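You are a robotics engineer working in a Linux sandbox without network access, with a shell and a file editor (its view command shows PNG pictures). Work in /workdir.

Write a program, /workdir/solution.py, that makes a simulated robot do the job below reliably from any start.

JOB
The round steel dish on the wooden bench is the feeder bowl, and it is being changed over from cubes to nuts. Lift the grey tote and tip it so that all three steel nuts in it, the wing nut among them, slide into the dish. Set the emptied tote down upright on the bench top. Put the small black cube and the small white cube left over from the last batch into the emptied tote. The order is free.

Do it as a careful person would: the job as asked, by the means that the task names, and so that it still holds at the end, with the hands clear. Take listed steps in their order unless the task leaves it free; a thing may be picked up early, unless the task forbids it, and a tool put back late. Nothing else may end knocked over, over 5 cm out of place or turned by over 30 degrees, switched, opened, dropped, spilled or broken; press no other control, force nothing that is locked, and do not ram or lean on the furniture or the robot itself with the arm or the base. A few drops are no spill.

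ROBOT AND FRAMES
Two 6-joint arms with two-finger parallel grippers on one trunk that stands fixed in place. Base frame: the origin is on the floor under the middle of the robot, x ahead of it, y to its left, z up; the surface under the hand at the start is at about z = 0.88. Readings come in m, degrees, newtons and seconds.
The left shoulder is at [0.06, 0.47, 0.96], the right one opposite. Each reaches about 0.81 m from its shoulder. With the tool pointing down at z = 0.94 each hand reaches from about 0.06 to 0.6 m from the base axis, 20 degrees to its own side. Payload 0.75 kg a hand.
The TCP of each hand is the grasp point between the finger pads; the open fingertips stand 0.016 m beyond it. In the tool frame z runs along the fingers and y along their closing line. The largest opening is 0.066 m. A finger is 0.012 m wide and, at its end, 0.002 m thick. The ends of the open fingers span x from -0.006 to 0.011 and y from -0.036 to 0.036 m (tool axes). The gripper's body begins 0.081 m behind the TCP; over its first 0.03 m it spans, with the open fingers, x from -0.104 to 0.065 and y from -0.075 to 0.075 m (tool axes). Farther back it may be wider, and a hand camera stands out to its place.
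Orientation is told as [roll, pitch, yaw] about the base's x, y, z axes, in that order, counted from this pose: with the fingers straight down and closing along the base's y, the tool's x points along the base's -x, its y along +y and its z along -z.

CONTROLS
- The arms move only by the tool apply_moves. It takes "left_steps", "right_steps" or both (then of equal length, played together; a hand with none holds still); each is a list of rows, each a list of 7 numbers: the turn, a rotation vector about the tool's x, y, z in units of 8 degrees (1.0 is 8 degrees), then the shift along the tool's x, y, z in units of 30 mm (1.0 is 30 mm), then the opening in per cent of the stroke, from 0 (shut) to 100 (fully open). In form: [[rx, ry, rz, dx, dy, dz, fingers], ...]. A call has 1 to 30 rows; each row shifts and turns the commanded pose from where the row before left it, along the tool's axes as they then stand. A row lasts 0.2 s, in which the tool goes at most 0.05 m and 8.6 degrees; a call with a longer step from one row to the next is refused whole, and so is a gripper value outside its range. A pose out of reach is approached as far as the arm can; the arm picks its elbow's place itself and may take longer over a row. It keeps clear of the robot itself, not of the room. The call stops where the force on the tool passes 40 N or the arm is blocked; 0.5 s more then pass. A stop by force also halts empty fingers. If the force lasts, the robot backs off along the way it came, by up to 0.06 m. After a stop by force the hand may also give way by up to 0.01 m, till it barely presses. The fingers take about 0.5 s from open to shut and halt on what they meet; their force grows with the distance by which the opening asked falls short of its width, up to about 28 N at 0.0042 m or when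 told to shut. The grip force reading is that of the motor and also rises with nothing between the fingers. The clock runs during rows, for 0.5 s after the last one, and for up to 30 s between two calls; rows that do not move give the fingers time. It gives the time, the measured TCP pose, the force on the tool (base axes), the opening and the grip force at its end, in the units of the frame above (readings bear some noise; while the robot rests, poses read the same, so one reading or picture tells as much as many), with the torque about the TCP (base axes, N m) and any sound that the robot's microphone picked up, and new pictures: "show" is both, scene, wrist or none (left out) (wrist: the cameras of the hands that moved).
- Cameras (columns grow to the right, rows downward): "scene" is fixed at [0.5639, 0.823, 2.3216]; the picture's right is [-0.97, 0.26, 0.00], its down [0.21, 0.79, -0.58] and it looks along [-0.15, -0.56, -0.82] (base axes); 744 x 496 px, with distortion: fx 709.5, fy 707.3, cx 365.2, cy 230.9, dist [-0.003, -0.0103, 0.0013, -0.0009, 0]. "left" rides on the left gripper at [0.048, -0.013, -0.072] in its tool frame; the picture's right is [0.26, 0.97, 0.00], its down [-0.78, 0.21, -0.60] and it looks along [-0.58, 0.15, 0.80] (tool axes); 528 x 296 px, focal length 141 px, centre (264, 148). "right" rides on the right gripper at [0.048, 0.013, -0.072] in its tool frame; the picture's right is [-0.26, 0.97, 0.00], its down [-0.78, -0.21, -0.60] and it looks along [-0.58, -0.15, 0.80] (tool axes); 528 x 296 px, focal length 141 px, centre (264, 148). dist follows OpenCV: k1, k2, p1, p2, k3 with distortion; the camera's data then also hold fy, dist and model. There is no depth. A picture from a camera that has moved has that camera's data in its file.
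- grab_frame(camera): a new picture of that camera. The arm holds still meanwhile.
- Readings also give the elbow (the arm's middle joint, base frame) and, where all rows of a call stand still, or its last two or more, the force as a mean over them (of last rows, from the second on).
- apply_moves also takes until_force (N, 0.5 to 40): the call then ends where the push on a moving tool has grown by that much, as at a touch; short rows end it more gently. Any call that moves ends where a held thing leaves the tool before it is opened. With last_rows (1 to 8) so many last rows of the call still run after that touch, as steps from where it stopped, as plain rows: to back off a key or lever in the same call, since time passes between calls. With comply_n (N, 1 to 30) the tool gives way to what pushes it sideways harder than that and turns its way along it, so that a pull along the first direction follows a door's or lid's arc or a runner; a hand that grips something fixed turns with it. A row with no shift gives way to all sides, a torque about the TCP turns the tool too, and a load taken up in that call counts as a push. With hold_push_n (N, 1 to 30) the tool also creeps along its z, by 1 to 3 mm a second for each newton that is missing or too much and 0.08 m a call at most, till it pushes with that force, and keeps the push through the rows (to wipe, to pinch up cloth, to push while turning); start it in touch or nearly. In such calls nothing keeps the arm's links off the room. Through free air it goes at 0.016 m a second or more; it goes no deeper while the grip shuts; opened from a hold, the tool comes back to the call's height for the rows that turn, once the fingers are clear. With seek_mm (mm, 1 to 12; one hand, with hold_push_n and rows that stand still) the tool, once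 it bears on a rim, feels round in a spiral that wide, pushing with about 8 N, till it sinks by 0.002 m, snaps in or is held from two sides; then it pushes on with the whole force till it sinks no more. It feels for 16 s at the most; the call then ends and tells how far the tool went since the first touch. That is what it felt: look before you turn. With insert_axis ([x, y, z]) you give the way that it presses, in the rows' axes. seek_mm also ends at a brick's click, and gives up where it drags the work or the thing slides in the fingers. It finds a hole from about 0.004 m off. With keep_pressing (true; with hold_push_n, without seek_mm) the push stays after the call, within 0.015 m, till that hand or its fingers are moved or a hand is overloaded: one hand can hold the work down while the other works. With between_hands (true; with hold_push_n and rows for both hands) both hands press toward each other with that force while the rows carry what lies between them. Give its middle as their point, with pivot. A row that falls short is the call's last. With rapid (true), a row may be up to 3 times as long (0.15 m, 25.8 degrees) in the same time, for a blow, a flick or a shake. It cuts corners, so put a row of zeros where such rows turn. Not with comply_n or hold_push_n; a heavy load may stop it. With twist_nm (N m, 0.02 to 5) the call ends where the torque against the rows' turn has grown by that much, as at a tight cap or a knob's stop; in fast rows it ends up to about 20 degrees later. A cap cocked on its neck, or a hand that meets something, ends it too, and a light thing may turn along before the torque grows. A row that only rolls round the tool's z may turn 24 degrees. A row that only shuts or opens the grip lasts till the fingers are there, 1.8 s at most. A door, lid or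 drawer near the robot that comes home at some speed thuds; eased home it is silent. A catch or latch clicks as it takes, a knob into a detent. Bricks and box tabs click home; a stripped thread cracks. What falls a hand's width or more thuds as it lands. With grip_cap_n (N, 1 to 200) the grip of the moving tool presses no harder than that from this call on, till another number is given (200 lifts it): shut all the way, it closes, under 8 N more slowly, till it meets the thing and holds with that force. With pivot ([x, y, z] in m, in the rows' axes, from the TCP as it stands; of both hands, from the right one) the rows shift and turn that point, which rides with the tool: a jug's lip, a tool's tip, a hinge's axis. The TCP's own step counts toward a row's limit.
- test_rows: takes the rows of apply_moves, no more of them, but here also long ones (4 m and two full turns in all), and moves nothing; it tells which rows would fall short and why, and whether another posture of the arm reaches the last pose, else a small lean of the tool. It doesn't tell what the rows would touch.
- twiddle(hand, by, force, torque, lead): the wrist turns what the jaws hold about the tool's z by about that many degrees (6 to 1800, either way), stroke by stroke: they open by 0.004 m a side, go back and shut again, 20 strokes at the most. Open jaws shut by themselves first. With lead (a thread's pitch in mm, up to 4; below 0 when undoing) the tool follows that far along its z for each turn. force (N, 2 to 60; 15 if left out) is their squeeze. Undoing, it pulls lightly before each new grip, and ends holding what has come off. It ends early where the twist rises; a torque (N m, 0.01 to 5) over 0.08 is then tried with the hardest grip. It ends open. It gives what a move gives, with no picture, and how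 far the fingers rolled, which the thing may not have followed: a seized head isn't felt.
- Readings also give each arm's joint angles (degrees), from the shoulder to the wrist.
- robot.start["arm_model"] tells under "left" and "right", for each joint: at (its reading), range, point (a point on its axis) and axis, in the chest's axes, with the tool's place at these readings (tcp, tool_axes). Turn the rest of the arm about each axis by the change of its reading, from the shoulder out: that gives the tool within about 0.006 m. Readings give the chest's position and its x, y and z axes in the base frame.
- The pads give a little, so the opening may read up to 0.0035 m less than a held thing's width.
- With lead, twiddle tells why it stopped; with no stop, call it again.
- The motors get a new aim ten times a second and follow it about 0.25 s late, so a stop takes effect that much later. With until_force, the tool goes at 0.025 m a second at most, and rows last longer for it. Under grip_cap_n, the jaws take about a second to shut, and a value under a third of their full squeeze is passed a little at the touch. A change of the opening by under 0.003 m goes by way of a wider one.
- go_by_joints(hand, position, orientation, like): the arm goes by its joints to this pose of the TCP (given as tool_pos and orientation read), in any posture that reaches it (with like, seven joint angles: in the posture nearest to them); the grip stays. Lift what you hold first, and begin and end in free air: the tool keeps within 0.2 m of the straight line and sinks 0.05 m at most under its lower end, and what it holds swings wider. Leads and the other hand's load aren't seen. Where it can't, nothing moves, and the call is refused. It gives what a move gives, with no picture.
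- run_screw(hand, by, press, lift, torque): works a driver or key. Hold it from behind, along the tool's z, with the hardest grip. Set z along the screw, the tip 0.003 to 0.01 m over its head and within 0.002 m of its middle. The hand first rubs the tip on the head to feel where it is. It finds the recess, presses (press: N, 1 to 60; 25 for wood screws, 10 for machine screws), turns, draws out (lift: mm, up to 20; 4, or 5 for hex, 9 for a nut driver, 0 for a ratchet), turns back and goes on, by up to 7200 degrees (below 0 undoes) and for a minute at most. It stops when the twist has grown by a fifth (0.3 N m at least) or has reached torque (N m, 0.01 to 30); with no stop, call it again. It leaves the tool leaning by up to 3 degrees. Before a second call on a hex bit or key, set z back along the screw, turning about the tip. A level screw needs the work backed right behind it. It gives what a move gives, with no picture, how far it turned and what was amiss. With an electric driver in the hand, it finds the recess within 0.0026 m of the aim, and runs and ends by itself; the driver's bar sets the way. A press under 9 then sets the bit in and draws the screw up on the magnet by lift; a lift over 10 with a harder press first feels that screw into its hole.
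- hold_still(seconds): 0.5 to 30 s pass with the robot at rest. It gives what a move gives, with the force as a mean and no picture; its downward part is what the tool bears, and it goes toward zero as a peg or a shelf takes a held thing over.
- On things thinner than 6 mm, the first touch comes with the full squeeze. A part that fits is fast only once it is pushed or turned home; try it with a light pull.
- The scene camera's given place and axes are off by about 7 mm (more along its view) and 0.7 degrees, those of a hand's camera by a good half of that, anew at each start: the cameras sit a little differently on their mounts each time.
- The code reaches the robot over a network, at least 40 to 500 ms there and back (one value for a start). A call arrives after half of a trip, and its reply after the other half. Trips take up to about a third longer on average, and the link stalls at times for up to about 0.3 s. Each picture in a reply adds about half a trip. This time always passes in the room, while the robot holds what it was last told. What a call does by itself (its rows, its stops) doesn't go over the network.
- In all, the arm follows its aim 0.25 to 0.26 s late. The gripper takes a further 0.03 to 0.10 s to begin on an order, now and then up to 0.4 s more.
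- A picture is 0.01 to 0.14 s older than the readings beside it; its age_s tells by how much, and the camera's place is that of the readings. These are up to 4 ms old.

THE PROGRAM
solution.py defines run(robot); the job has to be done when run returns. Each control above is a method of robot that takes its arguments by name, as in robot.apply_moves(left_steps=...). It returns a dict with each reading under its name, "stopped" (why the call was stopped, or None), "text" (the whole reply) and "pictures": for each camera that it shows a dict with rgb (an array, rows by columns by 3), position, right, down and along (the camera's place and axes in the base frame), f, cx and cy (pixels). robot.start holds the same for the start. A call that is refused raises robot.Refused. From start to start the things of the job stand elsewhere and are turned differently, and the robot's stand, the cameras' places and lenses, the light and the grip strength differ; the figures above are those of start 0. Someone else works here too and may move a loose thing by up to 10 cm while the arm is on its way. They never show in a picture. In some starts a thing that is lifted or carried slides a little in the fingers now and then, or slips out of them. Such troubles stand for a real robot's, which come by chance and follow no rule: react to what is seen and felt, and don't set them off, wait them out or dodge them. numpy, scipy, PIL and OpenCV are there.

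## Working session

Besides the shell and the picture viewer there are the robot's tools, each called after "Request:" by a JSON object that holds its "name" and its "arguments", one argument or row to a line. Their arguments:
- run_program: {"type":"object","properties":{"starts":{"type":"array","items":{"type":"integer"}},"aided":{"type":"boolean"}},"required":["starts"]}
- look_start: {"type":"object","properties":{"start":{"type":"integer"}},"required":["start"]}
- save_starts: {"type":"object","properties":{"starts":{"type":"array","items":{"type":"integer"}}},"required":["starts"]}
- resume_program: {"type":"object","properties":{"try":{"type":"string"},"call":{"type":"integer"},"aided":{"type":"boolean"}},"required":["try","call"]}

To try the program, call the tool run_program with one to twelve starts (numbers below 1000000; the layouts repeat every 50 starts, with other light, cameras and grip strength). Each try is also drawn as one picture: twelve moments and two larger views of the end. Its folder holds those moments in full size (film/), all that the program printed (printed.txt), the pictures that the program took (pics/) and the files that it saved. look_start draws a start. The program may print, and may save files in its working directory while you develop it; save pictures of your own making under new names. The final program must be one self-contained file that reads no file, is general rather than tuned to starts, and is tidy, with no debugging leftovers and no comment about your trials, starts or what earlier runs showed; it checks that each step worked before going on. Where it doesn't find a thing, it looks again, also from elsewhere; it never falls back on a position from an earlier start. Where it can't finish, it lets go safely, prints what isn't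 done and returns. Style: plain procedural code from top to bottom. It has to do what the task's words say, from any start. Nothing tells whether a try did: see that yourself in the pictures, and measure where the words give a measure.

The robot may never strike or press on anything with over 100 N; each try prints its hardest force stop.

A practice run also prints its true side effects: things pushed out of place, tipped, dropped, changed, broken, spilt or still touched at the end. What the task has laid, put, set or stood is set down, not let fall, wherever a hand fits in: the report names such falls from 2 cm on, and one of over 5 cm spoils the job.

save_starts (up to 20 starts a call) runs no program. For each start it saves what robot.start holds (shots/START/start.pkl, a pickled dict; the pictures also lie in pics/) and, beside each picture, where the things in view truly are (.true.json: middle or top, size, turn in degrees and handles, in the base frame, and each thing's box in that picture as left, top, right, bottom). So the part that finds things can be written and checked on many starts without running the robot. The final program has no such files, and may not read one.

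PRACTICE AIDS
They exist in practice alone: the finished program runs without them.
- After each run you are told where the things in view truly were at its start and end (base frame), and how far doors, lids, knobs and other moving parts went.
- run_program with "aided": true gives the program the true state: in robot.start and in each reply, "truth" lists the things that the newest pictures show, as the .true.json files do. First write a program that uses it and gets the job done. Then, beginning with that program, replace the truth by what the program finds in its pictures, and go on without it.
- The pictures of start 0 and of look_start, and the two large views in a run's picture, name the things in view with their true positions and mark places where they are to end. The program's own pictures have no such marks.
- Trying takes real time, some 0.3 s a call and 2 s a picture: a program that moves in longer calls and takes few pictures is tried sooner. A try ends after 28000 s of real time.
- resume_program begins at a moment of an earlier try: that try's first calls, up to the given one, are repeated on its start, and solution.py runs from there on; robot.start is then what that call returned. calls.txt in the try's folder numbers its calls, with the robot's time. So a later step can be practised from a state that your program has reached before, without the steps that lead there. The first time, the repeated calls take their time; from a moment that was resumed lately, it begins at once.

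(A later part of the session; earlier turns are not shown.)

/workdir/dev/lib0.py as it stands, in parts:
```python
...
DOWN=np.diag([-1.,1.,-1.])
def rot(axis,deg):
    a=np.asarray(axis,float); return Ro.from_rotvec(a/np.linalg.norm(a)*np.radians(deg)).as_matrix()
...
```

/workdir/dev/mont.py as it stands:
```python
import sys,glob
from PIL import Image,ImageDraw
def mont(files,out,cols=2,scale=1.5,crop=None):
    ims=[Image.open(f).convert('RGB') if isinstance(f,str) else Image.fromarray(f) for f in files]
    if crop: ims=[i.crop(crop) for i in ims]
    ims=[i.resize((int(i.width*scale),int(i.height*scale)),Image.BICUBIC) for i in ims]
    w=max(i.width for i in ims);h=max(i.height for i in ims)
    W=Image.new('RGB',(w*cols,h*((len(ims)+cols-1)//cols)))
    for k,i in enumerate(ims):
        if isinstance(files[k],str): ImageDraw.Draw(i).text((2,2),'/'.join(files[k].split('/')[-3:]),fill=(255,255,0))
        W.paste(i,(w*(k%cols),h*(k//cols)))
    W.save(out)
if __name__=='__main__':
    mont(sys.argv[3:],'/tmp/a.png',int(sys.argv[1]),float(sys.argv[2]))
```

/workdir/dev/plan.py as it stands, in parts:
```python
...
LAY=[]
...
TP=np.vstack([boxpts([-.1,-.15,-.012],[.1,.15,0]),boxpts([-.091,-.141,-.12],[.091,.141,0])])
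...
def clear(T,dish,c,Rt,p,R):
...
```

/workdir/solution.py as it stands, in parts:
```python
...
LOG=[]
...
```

```bash
cd /workdir; head -42 runs/005_start6/printed.txt | sed -E 's/ F \[.*\] M \[[^]]*\]//; s/ q \[.*//' | tr -d "'(" | cut -c1-200; python3 dev/mont.py 3 1.0 runs/005_start6/pics/0{04,05,06,07,08,09,10,11,13,15,17,21}_right.png
```

```text
above t 4.0 p [ 0.3239 -0.0378  1.1002] err [-2.1    -1.8879  1.5323] rerr [-0.3  0.2 -0.1] w 0.066 0.0
      [grey t, [0.42, 0.0, 0.94], -90.0, 0), nut, [0.42, 0.0, 0.888], -90.0, 0), wing n, [0.45, -0.025, 0.894], -90.0, 0), nut, [0.42, -0.05, 0.888], -90.0, 0)]
in t 6.7 p [0.3278 0.012  0.9749] err [1.8    0.0293 7.7892] rerr [ 0.3 -0.4 -0.1] w 0.066 0.1
      [grey t, [0.42, 0.0, 0.94], -90.0, 0), nut, [0.42, 0.0, 0.888], -90.0, 0), wing n, [0.45, -0.025, 0.894], -90.0, 0), nut, [0.42, -0.05, 0.888], -90.0, 0)]
shut t 8.4 p [0.3281 0.0126 0.9724] err [2.1    0.6293 5.2892] rerr [ 0.2 -1.4  1.3] w 0.0118 32.5
      [grey t, [0.417, 0.0, 0.94], -90.0, 0), nut, [0.417, 0.0, 0.888], -90.0, 0), wing n, [0.447, -0.025, 0.894], -90.0, 0), nut, [0.417, -0.05, 0.888], -90.0, 0)]
lift t 10.8 p [ 0.3256 -0.0057  1.0214] err [ -0.4      2.3293 -35.7108] rerr [-3.4  2.1 -0.3] w 0.0084 32.6
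      [grey t, [0.402, -0.025, 0.97], -95.0, 13), nut, [0.39, -0.024, 0.919], -95.0, 13), wing n, [0.419, -0.052, 0.918], -95.0, 13), nut, [0.386, -0.074, 0.92], -95.0, 13)]
th10 t 15.9 p [ 0.4039 -0.0528  1.0746] err [-1.8447  2.6069 -4.1784] rerr [-0.4  0.7  0.5] w 0.0085 33.2
      [grey t, [0.366, -0.11, 1.008], 166.0, 23), nut, [0.345, -0.156, 0.93], 173.0, 23), wing n, [0.321, -0.155, 0.936], 166.0, 23), nut, [0.299, -0.146, 0.932], 166.0, 23)]
th35 t 19.0 p [ 0.4418 -0.0623  1.0997] err [  5.6892   5.1553 -30.2475] rerr [-2.7  2.   0.8] w 0.0082 33.0
      [grey t, [0.378, -0.084, 1.031], 148.0, 38), nut, [0.336, -0.097, 0.949], 148.0, 38), wing n, [0.314, -0.089, 0.96], 148.0, 38), nut, [0.296, -0.072, 0.963], 148.0, 38)]
th65 t 22.1 p [ 0.4593 -0.1098  1.1658] err [  9.7079   3.2121 -28.5883] rerr [-2.7  1.8  0.8] w 0.008 32.6
      [grey t, [0.398, -0.087, 1.1], 144.0, 64), nut, [0.448, -0.116, 0.958], 155.0, 64), wing n, [0.409, -0.099, 0.982], -163.0, 109), nut, [0.398, -0.082, 0.994], -180.0, 64)]
th80 t 24.1 p [ 0.4624 -0.1505  1.172 ] err [  9.2764   2.1736 -25.6253] rerr [-2.6  1.3  1.1] w 0.008 33.0
      [grey t, [0.408, -0.108, 1.113], 147.0, 78), nut, [0.461, -0.107, 0.967], 157.0, 79), wing n, [0.446, -0.116, 0.97], -112.0, 152), nut, [0.445, -0.098, 0.977], 27.0, 78)]
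want centre [ 0.4809 -0.1873  1.1142]
th85 t 26.6 p [ 0.5243 -0.2166  1.1758] err [  8.2045   2.8636 -24.6473] rerr [-1.9  2.1  0.8] w 0.008 33.1
      [grey t, [0.504, -0.171, 1.101], 143.0, 87), nut, [0.602, -0.184, 0.981], 145.0, 88), wing n, [0.584, -0.191, 0.979], -125.0, 137), nut, [0.586, -0.172, 0.986], 122.0, 87)]
want centre [ 0.4739 -0.2089  1.1096]
th95 t 28.8 p [ 0.5155 -0.2538  1.1652] err [ 10.9386   1.1619 -25.9803] rerr [-1.8  1.9  0.3] w 0.008 32.7
      [grey t, [0.5, -0.197, 1.096], 146.0, 96), nut, [0.603, -0.194, 0.98], 142.0, 97), wing n, [0.586, -0.199, 0.976], -126.0, 140), nut, [0.587, -0.182, 0.986], -155.0, 96)]
want centre [ 0.4664 -0.2318  1.106 ]
th105 t 31.1 p [ 0.5021 -0.2902  1.158 ] err [  9.205    0.6676 -22.3447] rerr [-1.5  2.1  0.3] w 0.008 33.2
      [grey t, [0.491, -0.223, 1.098], 151.0, 105), nut, [0.599, -0.202, 0.99], 140.0, 107), wing n, [0.582, -0.207, 0.984], -127.0, 141), nut, [0.583, -0.192, 0.996], -128.0, 106)]
want centre [ 0.4626 -0.2436  1.1026]
th110 t 32.7 p [ 0.4928 -0.3071  1.1568] err [  5.677    1.5319 -15.6639] rerr [-1.4  1.4  0.1] w 0.008 32.6
      [grey t, [0.484, -0.235, 1.102], 153.0, 110), nut, [0.597, -0.207, 1.0], 139.0, 112), wing n, [0.581, -0.21, 0.993], -128.0, 140), nut, [0.581, -0.196, 1.007], -125.0, 111)]
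want centre [ 0.4588 -0.2555  1.1022]
th115 t 34.2 p [ 0.4824 -0.3241  1.1628] err [ 0.9495  1.9899 -4.3327] rerr [-1.3  0.   0.3] w 0.008 32.7
      [grey t, [0.476, -0.248, 1.114], 156.0, 116), nut, [0.56, -0.251, 0.991], 120.0, 132), wing n, [0.505, -0.332, 0.907], 113.0, 2), nut, [0.507, -0.329, 0.913], -17.0, 25)]
want centre [ 0.4549 -0.2673  1.1008]
th120 t 35.9 p [ 0.477  -0.3409  1.1566] err [ 1.0792  2.2086 -3.6188] rerr [-1.4 -0.1  0.1] w 0.008 32.8
      [grey t, [0.472, -0.261, 1.114], 159.0, 120), nut, [0.519, -0.339, 0.905], 95.0, 90), wing n, [0.506, -0.332, 0.906], 112.0, 2), nut, [0.501, -0.332, 0.912], -46.0, 22)]
want centre [ 0.4511 -0.2791  1.0983]
th125 t 37.3 p [ 0.4712 -0.3566  1.1487] err [ 0.6241  2.9585 -3.0684] rerr [-1.3  0.2  0.5] w 0.008 33.0
      [grey t, [0.467, -0.273, 1.113], 162.0, 125), nut, [0.519, -0.339, 0.905], 95.0, 90), wing n, [0.506, -0.332, 0.906], 112.0, 2), nut, [0.501, -0.332, 0.912], -46.0, 22)]
want centre [ 0.4473 -0.2907  1.0947]
th130 t 39.0 p [ 0.4668 -0.3725  1.1399] err [ 1.3435  2.8144 -1.9395] rerr [-1.2  0.3  0.2] w 0.008 33.3
      [grey t, [0.464, -0.287, 1.112], 164.0, 130), nut, [0.519, -0.339, 0.905], 95.0, 90), wing n, [0.506, -0.332, 0.906], 112.0, 2), nut, [0.501, -0.332, 0.912], -46.0, 22)]
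want centre [ 0.4437 -0.302   1.0901]
th135 t 40.5 p [ 0.4624 -0.3871  1.1286] err [ 1.7984  3.1564 -1.9013] rerr [-0.6  0.1  0.5] w 0.008 33.3Traceback (most recent call last):
  File "/workdir/dev/mont.py", line 14, in <module>
    mont(sys.argv[3:],'/tmp/a.png',int(sys.argv[1]),float(sys.argv[2]))
    ~~~~^^^^^^^^^^^^^^^^^^^^^^^^^^^^^^^^^^^^^^^^^^^^^^^^^^^^^^^^^^^^^^^
  File "/workdir/dev/mont.py", line 4, in mont
    ims=[Image.open(f).convert('RGB') if isinstance(f,str) else Image.fromarray(f) for f in files]
         ~~~~~~~~~~^^^
    fp = builtins.open(filename, "rb")
FileNotFoundError: [Errno 2] No such file or directory: 'runs/005_start6/pics/013_right.png'
```

View /workdir/runs/005_start6/film.png

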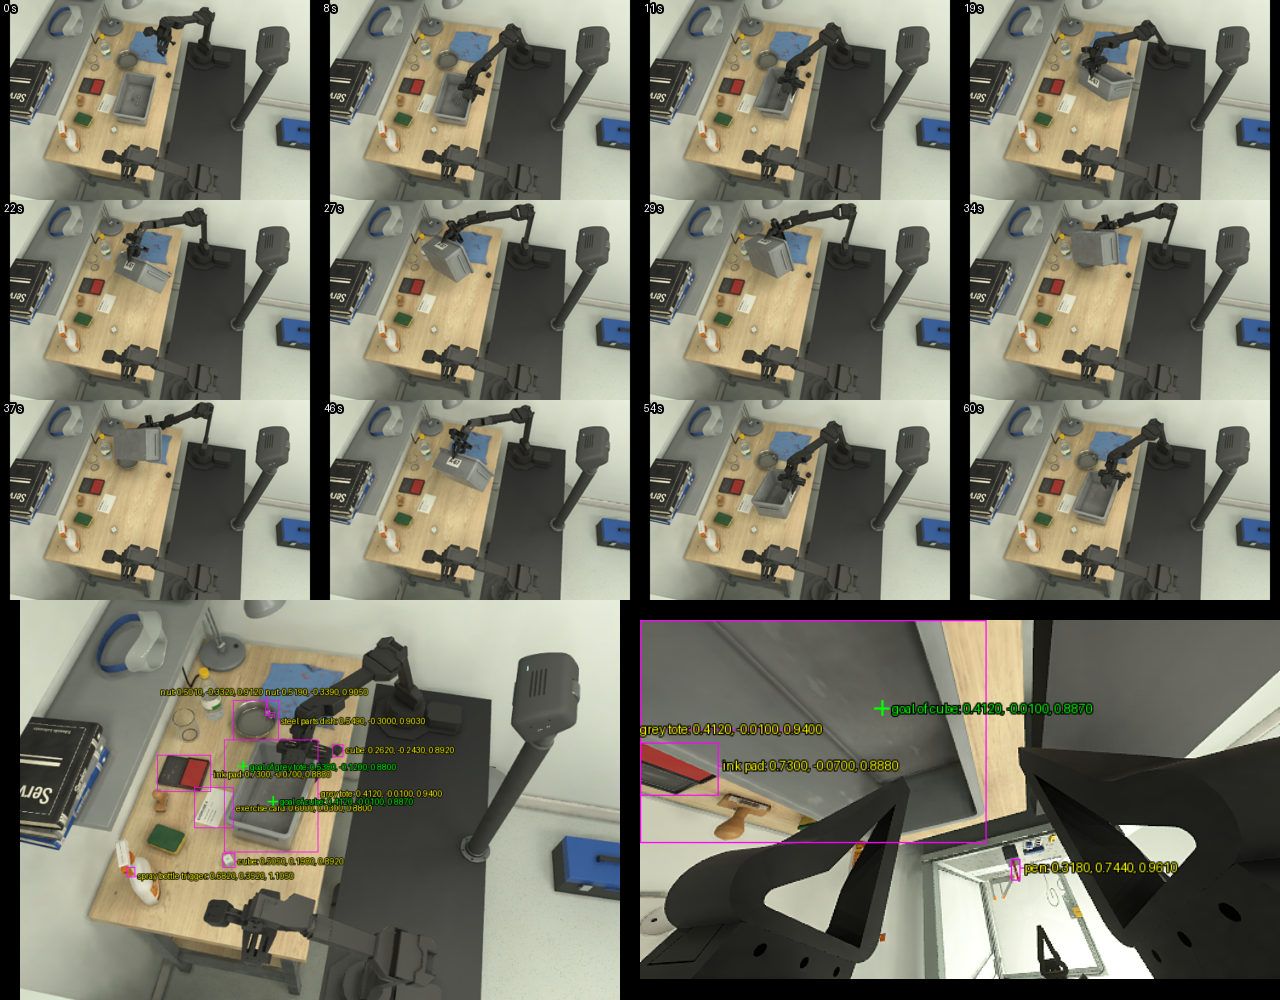

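View /tmp/a.png

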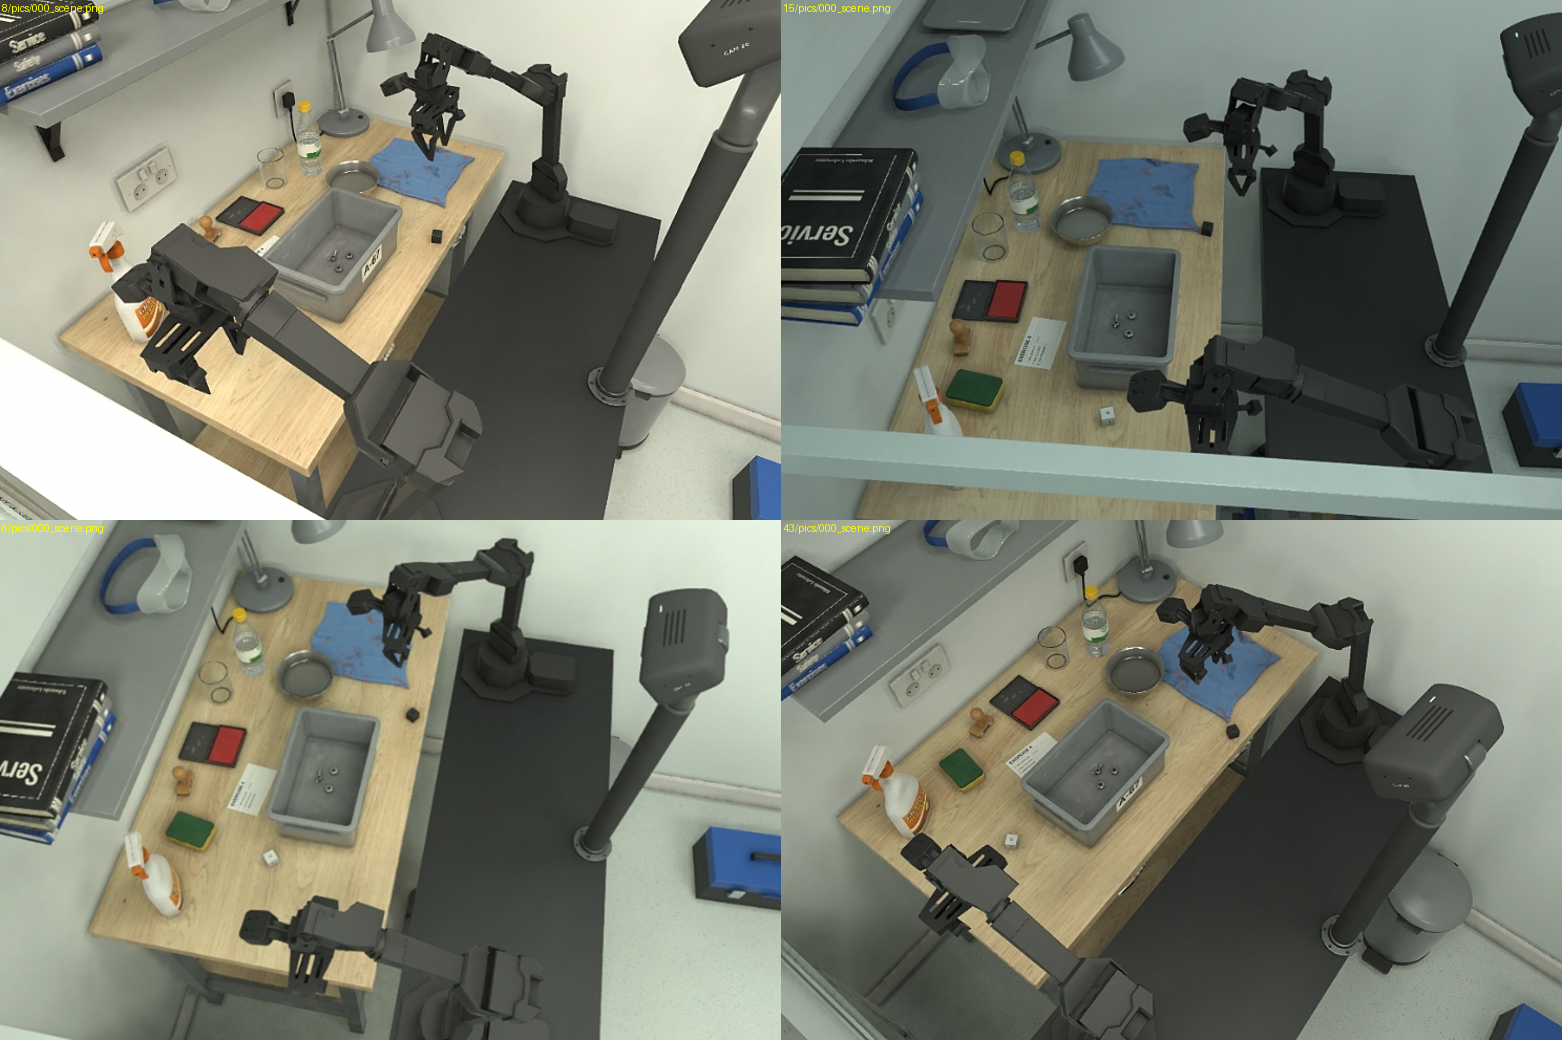

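```bash
cd /workdir; python3 dev/mont.py 3 1.0 $(ls runs/005_start6/pics/*_right.png | sed -n '3,14p')
```

```text
(no output)
```

View /tmp/a.png

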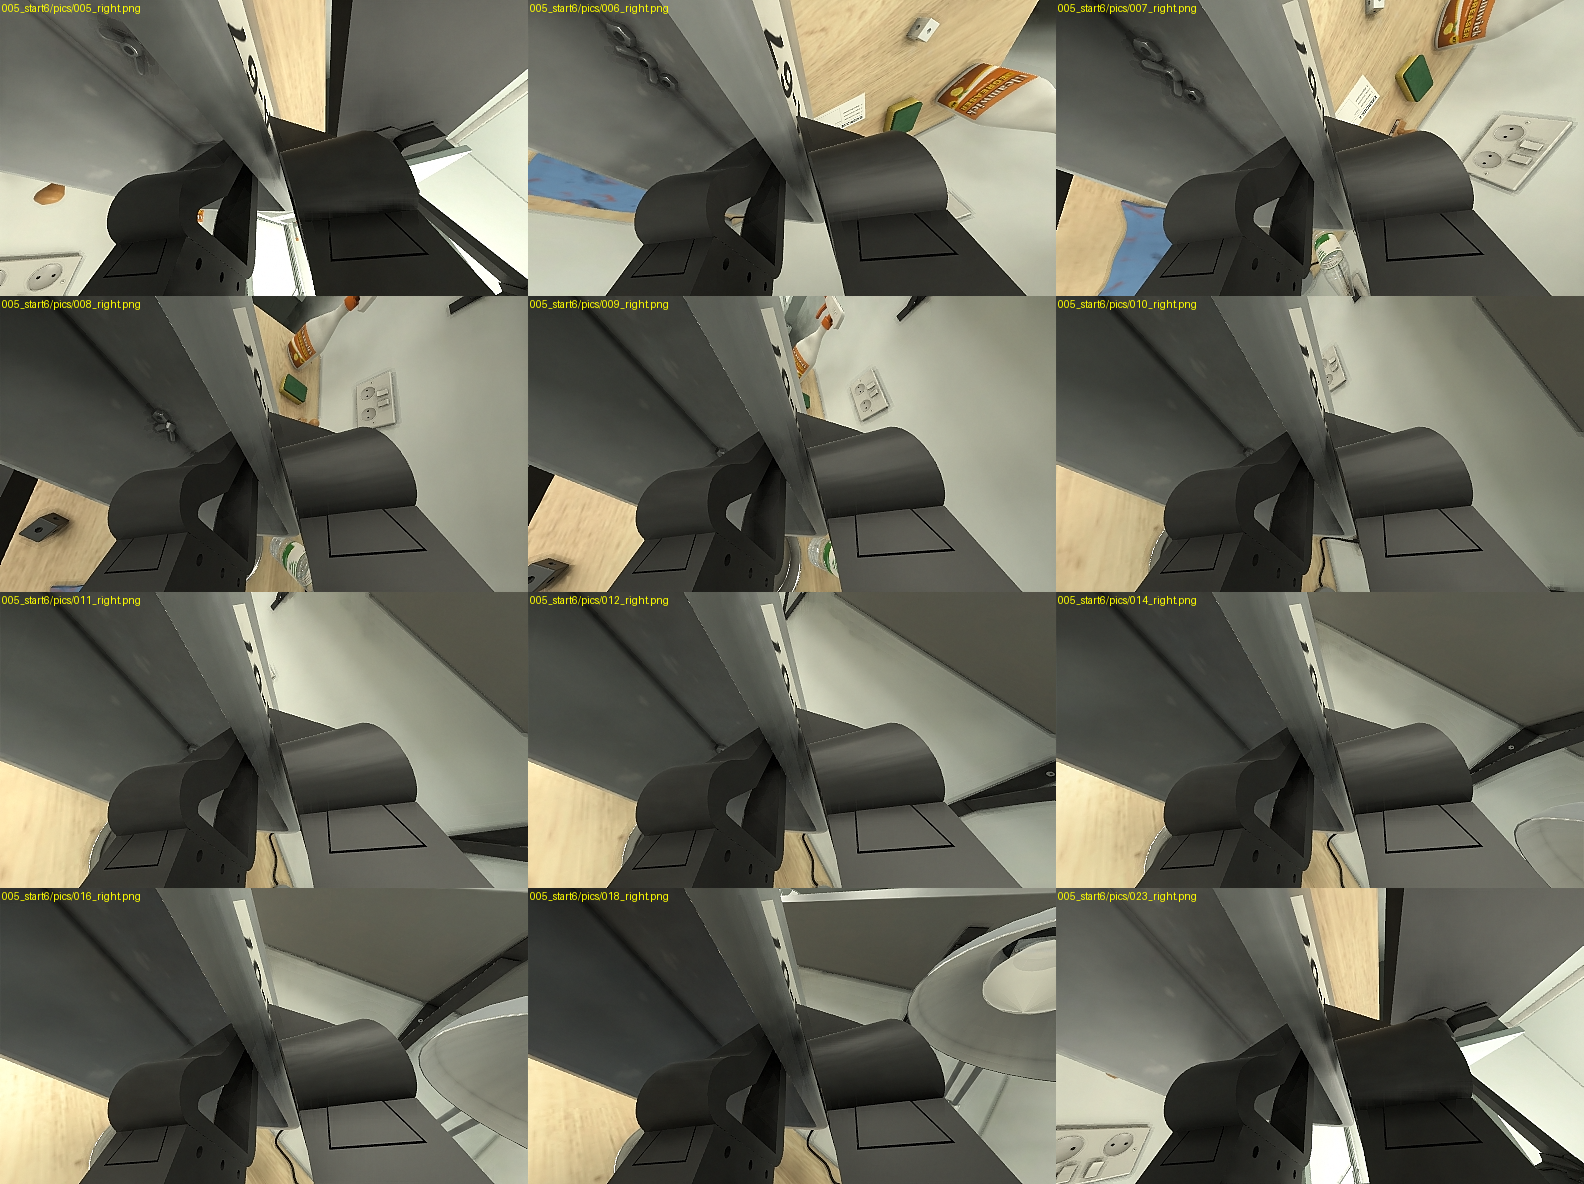

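```bash
cd /workdir; cat > dev/camerr.py <<'E'
import pickle,json,numpy as np,itertools
from scipy.spatial.transform import Rotation as Ro
from scipy.optimize import least_squares
np.set_printoptions(precision=1,suppress=True,linewidth=200)
import cv2
def proj(c,P,e):
    A=np.array([c['right'],c['down'],c['along']])@Ro.from_rotvec(np.radians(e[:3])).as_matrix().T
    q=(P-c['position']-e[3:]/1000)@A.T
    K=np.array([[c['f'],0,c['cx']],[0,c.get('fy',c['f']),c['cy']],[0,0,1]])
    return cv2.projectPoints(q,np.zeros(3),np.zeros(3),K,np.array(c.get('dist',np.zeros(5)),float))[0][:,0]
def solve(c,T,sr,sp):
    H,W=c['rgb'].shape[:2]
    T=[t for t in T if 'box' in t and t['name'] in('nut','cube','lid','wing nut') and t['box'][0]>1 and t['box'][1]>1 and t['box'][2]<W-2 and t['box'][3]<H-2]
    if len(T)<2: return None
    P=np.array([t['centre'] for t in T]);U=np.array([[(t['box'][0]+t['box'][2])/2,(t['box'][1]+t['box'][3])/2] for t in T])
    r=least_squares(lambda e:np.r_[(proj(c,P,e)-U).ravel(),e[:3]/sr,e[3:]/sp],np.zeros(6),loss='soft_l1')
    return r.x,len(T),(proj(c,P,np.zeros(6))-U).mean(0)
if __name__=='__main__':
  for s in range(16):
    d=pickle.load(open(f'shots/{s}/start.pkl','rb'))['pictures']
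    print(s,*[x for n,sr,sp in(('scene',.5,7),('right',4,5)) for x in (solve(d[n],json.load(open(f'shots/{s}/pics/000_{n}.true.json'))['things'],sr,sp) or ())])
  L=pickle.load(open('runs/005_start6/log.pkl','rb'))
  print(type(L[3][1]['truth']),L[3][1]['truth'][:2],L[3][1].keys())
E
python3 dev/camerr.py
```

```text
0 [-0.5 -0.1 -0.3  0.5 -3.4  0.8] 5 [-1.4 -6.7] [-1.9 -0.6 -1.7  3.2  0.5 -3.8] 5 [-7.2  4.7]
1 [ 0.1  0.3  0.1 -1.   8.6  3.6] 5 [4.1 3. ] [-1.5  0.9  2.6  3.6 -1.6 -2. ] 3 [-0.  -1.9]
2 [ 0.   0.5 -0.2 -4.  -1.5 -1.5] 5 [ 7.4 -2.3] [-2.3 -0.2  3.3 -0.4 -1.6  1.1] 4 [-1.9  0.6]
3 [ 0.  -0.2  0.6  5.8  7.8  1.3] 5 [-9.5  4.3] [-0.  -1.5  3.   2.5  1.1 -2.2] 2 [4.7 3.3]
4 [ 0.3  0.1  0.1  0.3  1.9 -1.9] 5 [-2.1  3.8]
5 [ 0.3 -0.  -0.2 -0.5 -0.8 -1. ] 5 [2.3 4. ] [-1.7 -3.7  4.6  0.6  1.6 -1.3] 4 [4.1 5.9]
6 [-0.2 -0.5 -0.3  1.2 -0.5  2.1] 6 [-3.2 -5.1] [ 3.  -0.3 -5.1 -1.4  1.5  1.2] 4 [1.  1.6]
7 [-0.1  0.2 -0.  -2.5 -1.1  1.9] 6 [ 3.3 -3.2] [-1.6 -1.3  2.4 -0.1  1.1 -1.8] 3 [1.1 3.6]
8 [-0.2 -0.2  0.3  3.1 -0.9  1.2] 4 [-3.7 -3.6] [ 1.7  3.4 -1.5 -1.7 -0.   1.7] 2 [  0.2 -10.2]
9 [-0.1  0.4 -0.3 -3.4  5.1  2.6] 5 [5.1 1.5]
10 [-0.  -0.   0.2  0.9  2.3  1.1] 5 [-1.6  0.6] [-0.7 -1.  -1.7  1.5  8.4 -6.9] 4 [-2.3  4. ]
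11 [-0.  -0.2 -0.3 -2.8  2.6  3.5] 6 [ 1.1 -1. ] [-0.4  0.1  4.  -0.8  0.3  0.5] 3 [ 5.7 -1.7]
12 [ 0.4 -0.7  0.5 10.2 10.2 -0.4] 5 [-14.8  10.6]
13 [-0.3 -0.   0.2  0.8 -1.5  1.6] 5 [-2.5 -3.5] [ 2.   1.8  1.7  0.5  0.7 -1.3] 2 [ 5.8 -5.8]
14 [-0.2 -0.2 -0.2  1.4 -3.6 -0. ] 5 [-3.  -3.5] [ 1.7 -0.6 -2.6 -0.3  0.   0.9] 2 [2.5 1.6]
15 [-0.2  0.3  0.4 -2.  -4.2 -1. ] 5 [ 0.7 -3.5]
<class 'list'> [{'name': 'grey tote', 'centre': [0.417, 0.0, 0.94], 'size': [0.3, 0.2, 0.12], 'yaw': -90.0, 'tilt': 0, 'foot_top_z': [0.88, 1.0]}, {'name': 'steel parts dish', 'centre': [0.549, -0.3, 0.903], 'size': [0.15, 0.146, 0.042], 'yaw': -148.0, 'tilt': 2, 'foot_top_z': [0.877, 0.928]}] dict_keys(['stopped', 'text', 't', 'left_tool_pos', 'left_orientation', 'left_ft_force', 'left_mean force', 'left_moment', 'left_grip_width', 'left_grasp_force', 'left_joint angles', 'left_elbow', 'right_tool_pos', 'right_orientation', 'right_ft_force', 'right_mean force', 'right_moment', 'right_grip_width', 'right_grasp_force', 'right_joint angles', 'right_elbow', "right joints allow a turn about the tool's z of", 'chest position', 'chest axes', 'truth', 'pictures'])
```

```bash
cd /workdir/dev; cat > plan2.py <<'E'
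from plan import *
from scipy.spatial.transform import Slerp
lam=20
G=rot(Y,-10)@rot(X,lam)@rot(Z,90)@DOWN; gp=np.array([-.094,-.015,0])+G[:,2]*0.04; lip=np.array([.088,.138,0])
def ori(daz,th,ph): return rot(Z,daz)@rot(Y,th)@rot(Z,-ph)
def way(T,dish):
    W=[(np.array([*T,1.0]),np.eye(3)),(np.array([T[0]-.015,T[1]-.02,1.075]),np.eye(3))]
    W+=[(np.array([.38,-.16,1.11]),ori(-10,5,45)),(np.array([.36,-.24,1.165]),ori(-60,35,45)),(np.array([.37,-.24,1.18]),ori(-85,62,45)),(np.array([.38,-.23,1.16]),ori(-95,80,38))]
    daz=-108
    for th,z in((84,.985),(95,.95),(110,.933),(130,.93)):
        Rt=ori(daz,th,20);W.append((np.array([*dish,z])-0.025*rot(Z,daz)@X-Rt@lip,Rt))
    return W
res={}
for T,dish in LAY:
    W=way(T,dish)
    for k in range(len(W)-1):
        (c0,R0),(c1,R1)=W[k],W[k+1]
        for t in(.33,.66,1):
            Rt=Slerp([0,1],Ro.from_matrix([R0,R1]))(t).as_matrix(); p=(c0+R0@gp)*(1-t)+(c1+R1@gp)*t
            o,q=clear(T,dish,p-Rt@gp,Rt,p,Rt@G)
            m=res.setdefault(k,({},[]));m[1].append(q)
            if o:
                o['low']=(p-Rt@gp+TP@Rt.T)[:,2].min()-.88
                for n in o: m[0][n]=min(m[0].get(n,9),o[n])
for k,(m,Q) in res.items():
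    Q=np.array(Q);print(k,{n:int(v*1000) for n,v in m.items()},np.round(Q.min(0)[2:5]),np.round(Q.max(0)[2:5]))
E
python3 plan2.py
```

```text
0 {'bottle': 212, 'glass': 209, 'lamp': 298, 'dish': 24, 'wall': 494, 'bench': 143, 'arm': 120, 'low': 24} [48.  1. 55.] [90.  6. 76.]
1 {'bottle': 153, 'glass': 177, 'lamp': 191, 'dish': 42, 'wall': 286, 'bench': 209, 'arm': 107, 'low': 81} [ 61. -13.  67.] [84. -2. 83.]
2 {'bottle': 128, 'glass': 193, 'lamp': 148, 'dish': 45, 'wall': 266, 'bench': 282, 'arm': 48, 'low': 87} [45. -5. 92.] [ 64.  13. 107.]
3 {'bottle': 147, 'glass': 221, 'lamp': 64, 'dish': 46, 'wall': 249, 'bench': 337, 'arm': 77, 'low': 88} [47. 20. 90.] [ 55.  34. 102.]
4 {'bottle': 135, 'glass': 216, 'lamp': 43, 'dish': 55, 'wall': 205, 'bench': 308, 'arm': 121, 'low': 97} [64. 39. 66.] [79. 50. 81.]
5 {'bottle': 57, 'glass': 98, 'lamp': 47, 'dish': 46, 'wall': 217, 'bench': 274, 'arm': 121, 'low': 88} [64. 40. 29.] [110.  59.  61.]
6 {'bottle': 46, 'glass': 95, 'lamp': 22, 'dish': 12, 'wall': 190, 'bench': 228, 'arm': 121, 'low': 54} [72. 53. 24.] [126.  90.  51.]
7 {'bottle': 48, 'glass': 96, 'lamp': 20, 'dish': -3, 'wall': 127, 'bench': 183, 'arm': 121, 'low': 38} [93. 93. 31.] [140. 125.  70.]
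8 {'bottle': 54, 'glass': 105, 'lamp': 50, 'dish': -6, 'wall': 73, 'bench': 102, 'arm': 72, 'low': 35} [110. 109.  55.] [151. 140. 100.]
```

```bash
cd /workdir/dev; cat > lib1.py <<'E'
import pickle
import numpy as np
import cv2
from scipy.spatial.transform import Rotation as Ro
from scipy.optimize import least_squares
np.set_printoptions(precision=3,suppress=True,linewidth=250)
DOWN=np.diag([-1.,1.,-1.])
X,Y,Z=np.eye(3)
def rot(axis,deg):
    a=np.asarray(axis,float); return Ro.from_rotvec(a/np.linalg.norm(a)*np.radians(deg)).as_matrix()
def rv(R): return np.degrees(Ro.from_matrix(R).as_rotvec())
def mat(v): return Ro.from_rotvec(np.radians(v)).as_matrix()
def pose(r,h):
    return np.array(r[h+'_tool_pos']),Ro.from_euler('xyz',r[h+'_orientation'],degrees=True).as_matrix()@DOWN
S={};LOG=[];OUT=[]
def say(*a): OUT.append(' '.join(str(x) for x in a))
def init(robot):
    S['robot']=robot; S['r']=robot.start
    for h in('left','right'):
        p,R=pose(robot.start,h)
        S[h]=dict(p=p,R=R,g=100,dp=np.zeros(3),dr=np.zeros(3))
    LOG.append(('start',robot.start))
def go(h,p,R,grip=None,tag='',show=None,v=0.03,w=6,minrows=1,tol=None,**kw):
    A=S[h];p=np.array(p,float)
    if grip is not None: A['g']=grip
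    for it in range(4 if tol else 1):
        pc=p+A['dp'];Rc=mat(A['dr'])@R
        t=rv(A['R'].T@Rc)
        n=int(max(minrows,np.ceil(np.linalg.norm(pc-A['p'])/v),np.ceil(np.linalg.norm(t)/w)))
        rows=[[float(x) for x in(*(t/n/8),*((A['R']@mat(t*i/n)).T@(pc-A['p'])/n/.03),A['g'])] for i in range(n)]
        A['p'],A['R']=pc,Rc
        for i in range(0,n,30):
            r=S['robot'].apply_moves(**{h+'_steps':rows[i:i+30]},**kw)
            if r['stopped']: break
        S['r']=r
        pm,Rm=pose(r,h)
        if r['stopped']:
            say('STOPPED',r['text']);A['p'],A['R']=pm,Rm
        else:
            A['dp']=np.clip(pc-pm,[-.015,-.015,-.012],[.015,.015,.045]);A['dr']=np.clip(rv(Rc@Rm.T),-4,4)
        say(tag,'t',r['t'],'p',pm,'err',np.round((pm-p)*1000),'bias',np.round(A['dp']*1000),'F',r[h+'_ft_force'],'w',r[h+'_grip_width'],'q',np.round(r[h+'_joint angles']))
        if r['stopped'] or not tol or np.linalg.norm(pm-p)<tol: break
    r=dict(r);r['pictures']={}
    for c in (show or '').split():
        f=S['robot'].grab_frame(camera=c);r['pictures'].update(f['pictures']);r['truth']=f['truth']
    S['r']=r
    for t in r['truth']:
        if t['name']=='cube' and t['centre'][1]<.55: S['cube',t['centre'][1]>0]=t
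    LOG.append((tag,r))
    return r
def dump():
    pickle.dump(LOG,open('log.pkl','wb'));open('out.txt','w').write('\n'.join(OUT)+'\n')
def thing(r,name): return [t for t in r['truth'] if t['name']==name]
def true_tote(r,R0):
    t=thing(r,'grey tote')[0]
    def f(v):
        R=mat(v)@R0;a=-R[:,1];n=np.hypot(a[0],a[1])
        return np.r_[((np.degrees(np.arctan2(a[1],a[0]))-t['yaw']+180)%360-180)*n,np.degrees(np.arccos(np.clip(R[2,2],-1,1)))-t['tilt'],(np.abs(R[2])@[.2,.3,.12]-np.diff(t['foot_top_z'])[0])*700,v*.03]
    R=mat(least_squares(f,np.full(3,.1)).x)@R0
    return np.array(t['centre'])+.06*R[:,2],R
E
cat > e3.py <<'E'
def ori(daz,th,ph): return rot(Z,daz)@rot(Y,th)@rot(Z,-ph)
def run(robot):
    try: job(robot)
    finally: dump()
def job(robot):
    init(robot); h='right'
    go('left',[.1,.2,1.12],rot(Z,-80)@DOWN,v=.045,w=8,tag='park')
    go(h,[.3,-.27,1.16],rot(Z,10)@rot(Y,-25)@DOWN,v=.04,tag='survey',show='right scene')
    c=np.array(thing(S['r'],'grey tote')[0]['centre']); c[2]=1.0
    G=rot(X,20)@rot(Z,90)@DOWN
    z=G[:,2]
    gp=np.array([-.094,-.015,0])+z*0.042; lip=np.array([.088,.138,0])
    go(h,c+gp-z*0.14,G,tag='above',show='right scene')
    c,Rt=true_tote(S['r'],np.eye(3))
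    go(h,c+Rt@(gp-z*0.075),Rt@G,tag='near',show='right',tol=.006)
    go(h,c+Rt@gp,Rt@G,tag='in',v=0.015,tol=.003)
    go(h,c+Rt@gp,Rt@G,grip=0,tag='shut',show='right scene',minrows=3)
    H=dict(G=G,gp=gp)
    def meas():
        r=S['r'];p,R=pose(r,h)
        ct,Rt=true_tote(r,R@H['G'].T)
        H['G']=Rt.T@R;H['gp']=Rt.T@(p-ct)
        say('      inhand',np.round(rv(G@H['G'].T),1),np.round(H['gp']*1000),'lip',ct+Rt@lip,'nuts',[np.round(Rt.T@(t['centre']-ct)*1000) for t in r['truth'] if 'nut' in t['name']])
    meas()
    def put(cen,Rt,tag,**k):
        go(h,np.array(cen)+Rt@H['gp'],Rt@H['G'],tag=tag,**k);meas()
    go(h,c+Rt@gp+[-.01,-.01,0.08],Rt@rot(Y,-10)@G,tag='lift',v=0.012,show='right scene',tol=.01);meas()
    W=[([.38,-.16,1.11],ori(-10,5,45)),([.36,-.24,1.165],ori(-60,35,45)),([.37,-.24,1.18],ori(-85,62,45)),([.38,-.23,1.16],ori(-95,80,38))]
    for k,w in enumerate(W): put(*w,f'w{k}',w=4,v=.02,show='right scene')
    daz=-108
    dish=np.array(thing(LOG[2][1],'steel parts dish')[0]['centre'])[:2]
    if thing(S['r'],'steel parts dish'): dish=np.array(thing(S['r'],'steel parts dish')[0]['centre'])[:2]
    aim=np.array([*dish,0])-0.025*rot(Z,daz)@X
    say('aim',aim)
    def putlip(th,**k):
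        Rt=ori(daz,th,22);put(aim+Z*np.interp(th,[84,95,110,130],[.985,.958,.942,.938])-Rt@lip,Rt,f'th{th}',**k)
    putlip(84,w=3,v=.02,tol=.008,show='right scene')
    for th in (95,102,106,110,114,118,122,126,132): putlip(th,w=1.2,v=.01,show='right scene' if th in(102,132) else None)
    say('nuts rel dish',[np.round((np.array(t['centre'])-[*dish,.88])@rot(Z,daz)*1000) for t in S['r']['truth'] if 'nut' in t['name']])
    Rt=ori(daz,120,22);put(aim+Z*.98-Rt@lip,Rt,'up')
    putlip(84,w=5,v=.02)
    for k in(2,1,0): put(*W[k],f'b{k}',w=6,v=.025)
    put(c+[-.01,-.01,.07],np.eye(3),'back',show='right scene')
    put(c+[-.01,-.01,.02],np.eye(3),'low',v=.012,tol=.005)
    put(c+[-.01,-.01,-.004],np.eye(3),'down',v=.006)
    p,R=pose(S['r'],h)
    go(h,p,R,grip=100,tag='open',minrows=3)
    go(h,p-R[:,2]*0.14,R,tag='out',show='right scene')
    go(h,[*(dish-[.03,0]),1.03],rot(Z,20)@rot(Y,-20)@DOWN,tag='dish',show='right')
    go(h,[.3,-.27,1.16],rot(Z,10)@rot(Y,-25)@DOWN,v=.04,tag='survey2',show='right scene')
    for h,sg in(('right',-1),('left',1)):
        sh=np.array([.06,.47*sg,0])
        def grasp():
            t=S['cube',sg>0];cu=np.array(t['centre']);d=cu-sh;az=np.degrees(np.arctan2(d[1],d[0]))
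            want=(az-60*sg)/2
            return cu,rot(Z,want+(t['yaw']-want+45)%90-45)@rot(Y,-25)@DOWN
        cu,R=grasp();go(h,cu+Z*.16,R,tag='cube_hi',show=h+' scene',v=.04)
        cu,R=grasp();go(h,cu+Z*.06,R,grip=75,tag='cube_lo',show=h,tol=.005)
        cu,R=grasp();go(h,cu+Z*.01,R,tag='cube_in',show=h,tol=.003,v=.012)
        go(h,cu+Z*.01,R,grip=0,tag='cube_shut',minrows=3)
        go(h,cu+Z*.17,R,tag='cube_up',show=h+' scene',tol=.015)
        c,Rt=true_tote(S['r'],np.eye(3))
        R=Rt@rot(Z,-90*sg)@rot(Y,-25)@DOWN
        p=c+Rt@[0,.02*sg,0]
        go(h,p-R[:,2]*.06,R,tag='over',show=h,tol=.008)
        go(h,p-Z*.092,R,tag='place',v=.012,tol=.004,show=h)
        go(h,p-Z*.092,R,grip=60,tag='rel',minrows=2)
        go(h,p-R[:,2]*.08,R,tag='outc',show=h)
        go(h,[.2,.27*sg,1.12],rot(Z,-55*sg)@DOWN,grip=100,tag='home',show='scene',v=.04)
E
cat lib1.py e3.py > ../solution.py
```

```text
(no output)
```

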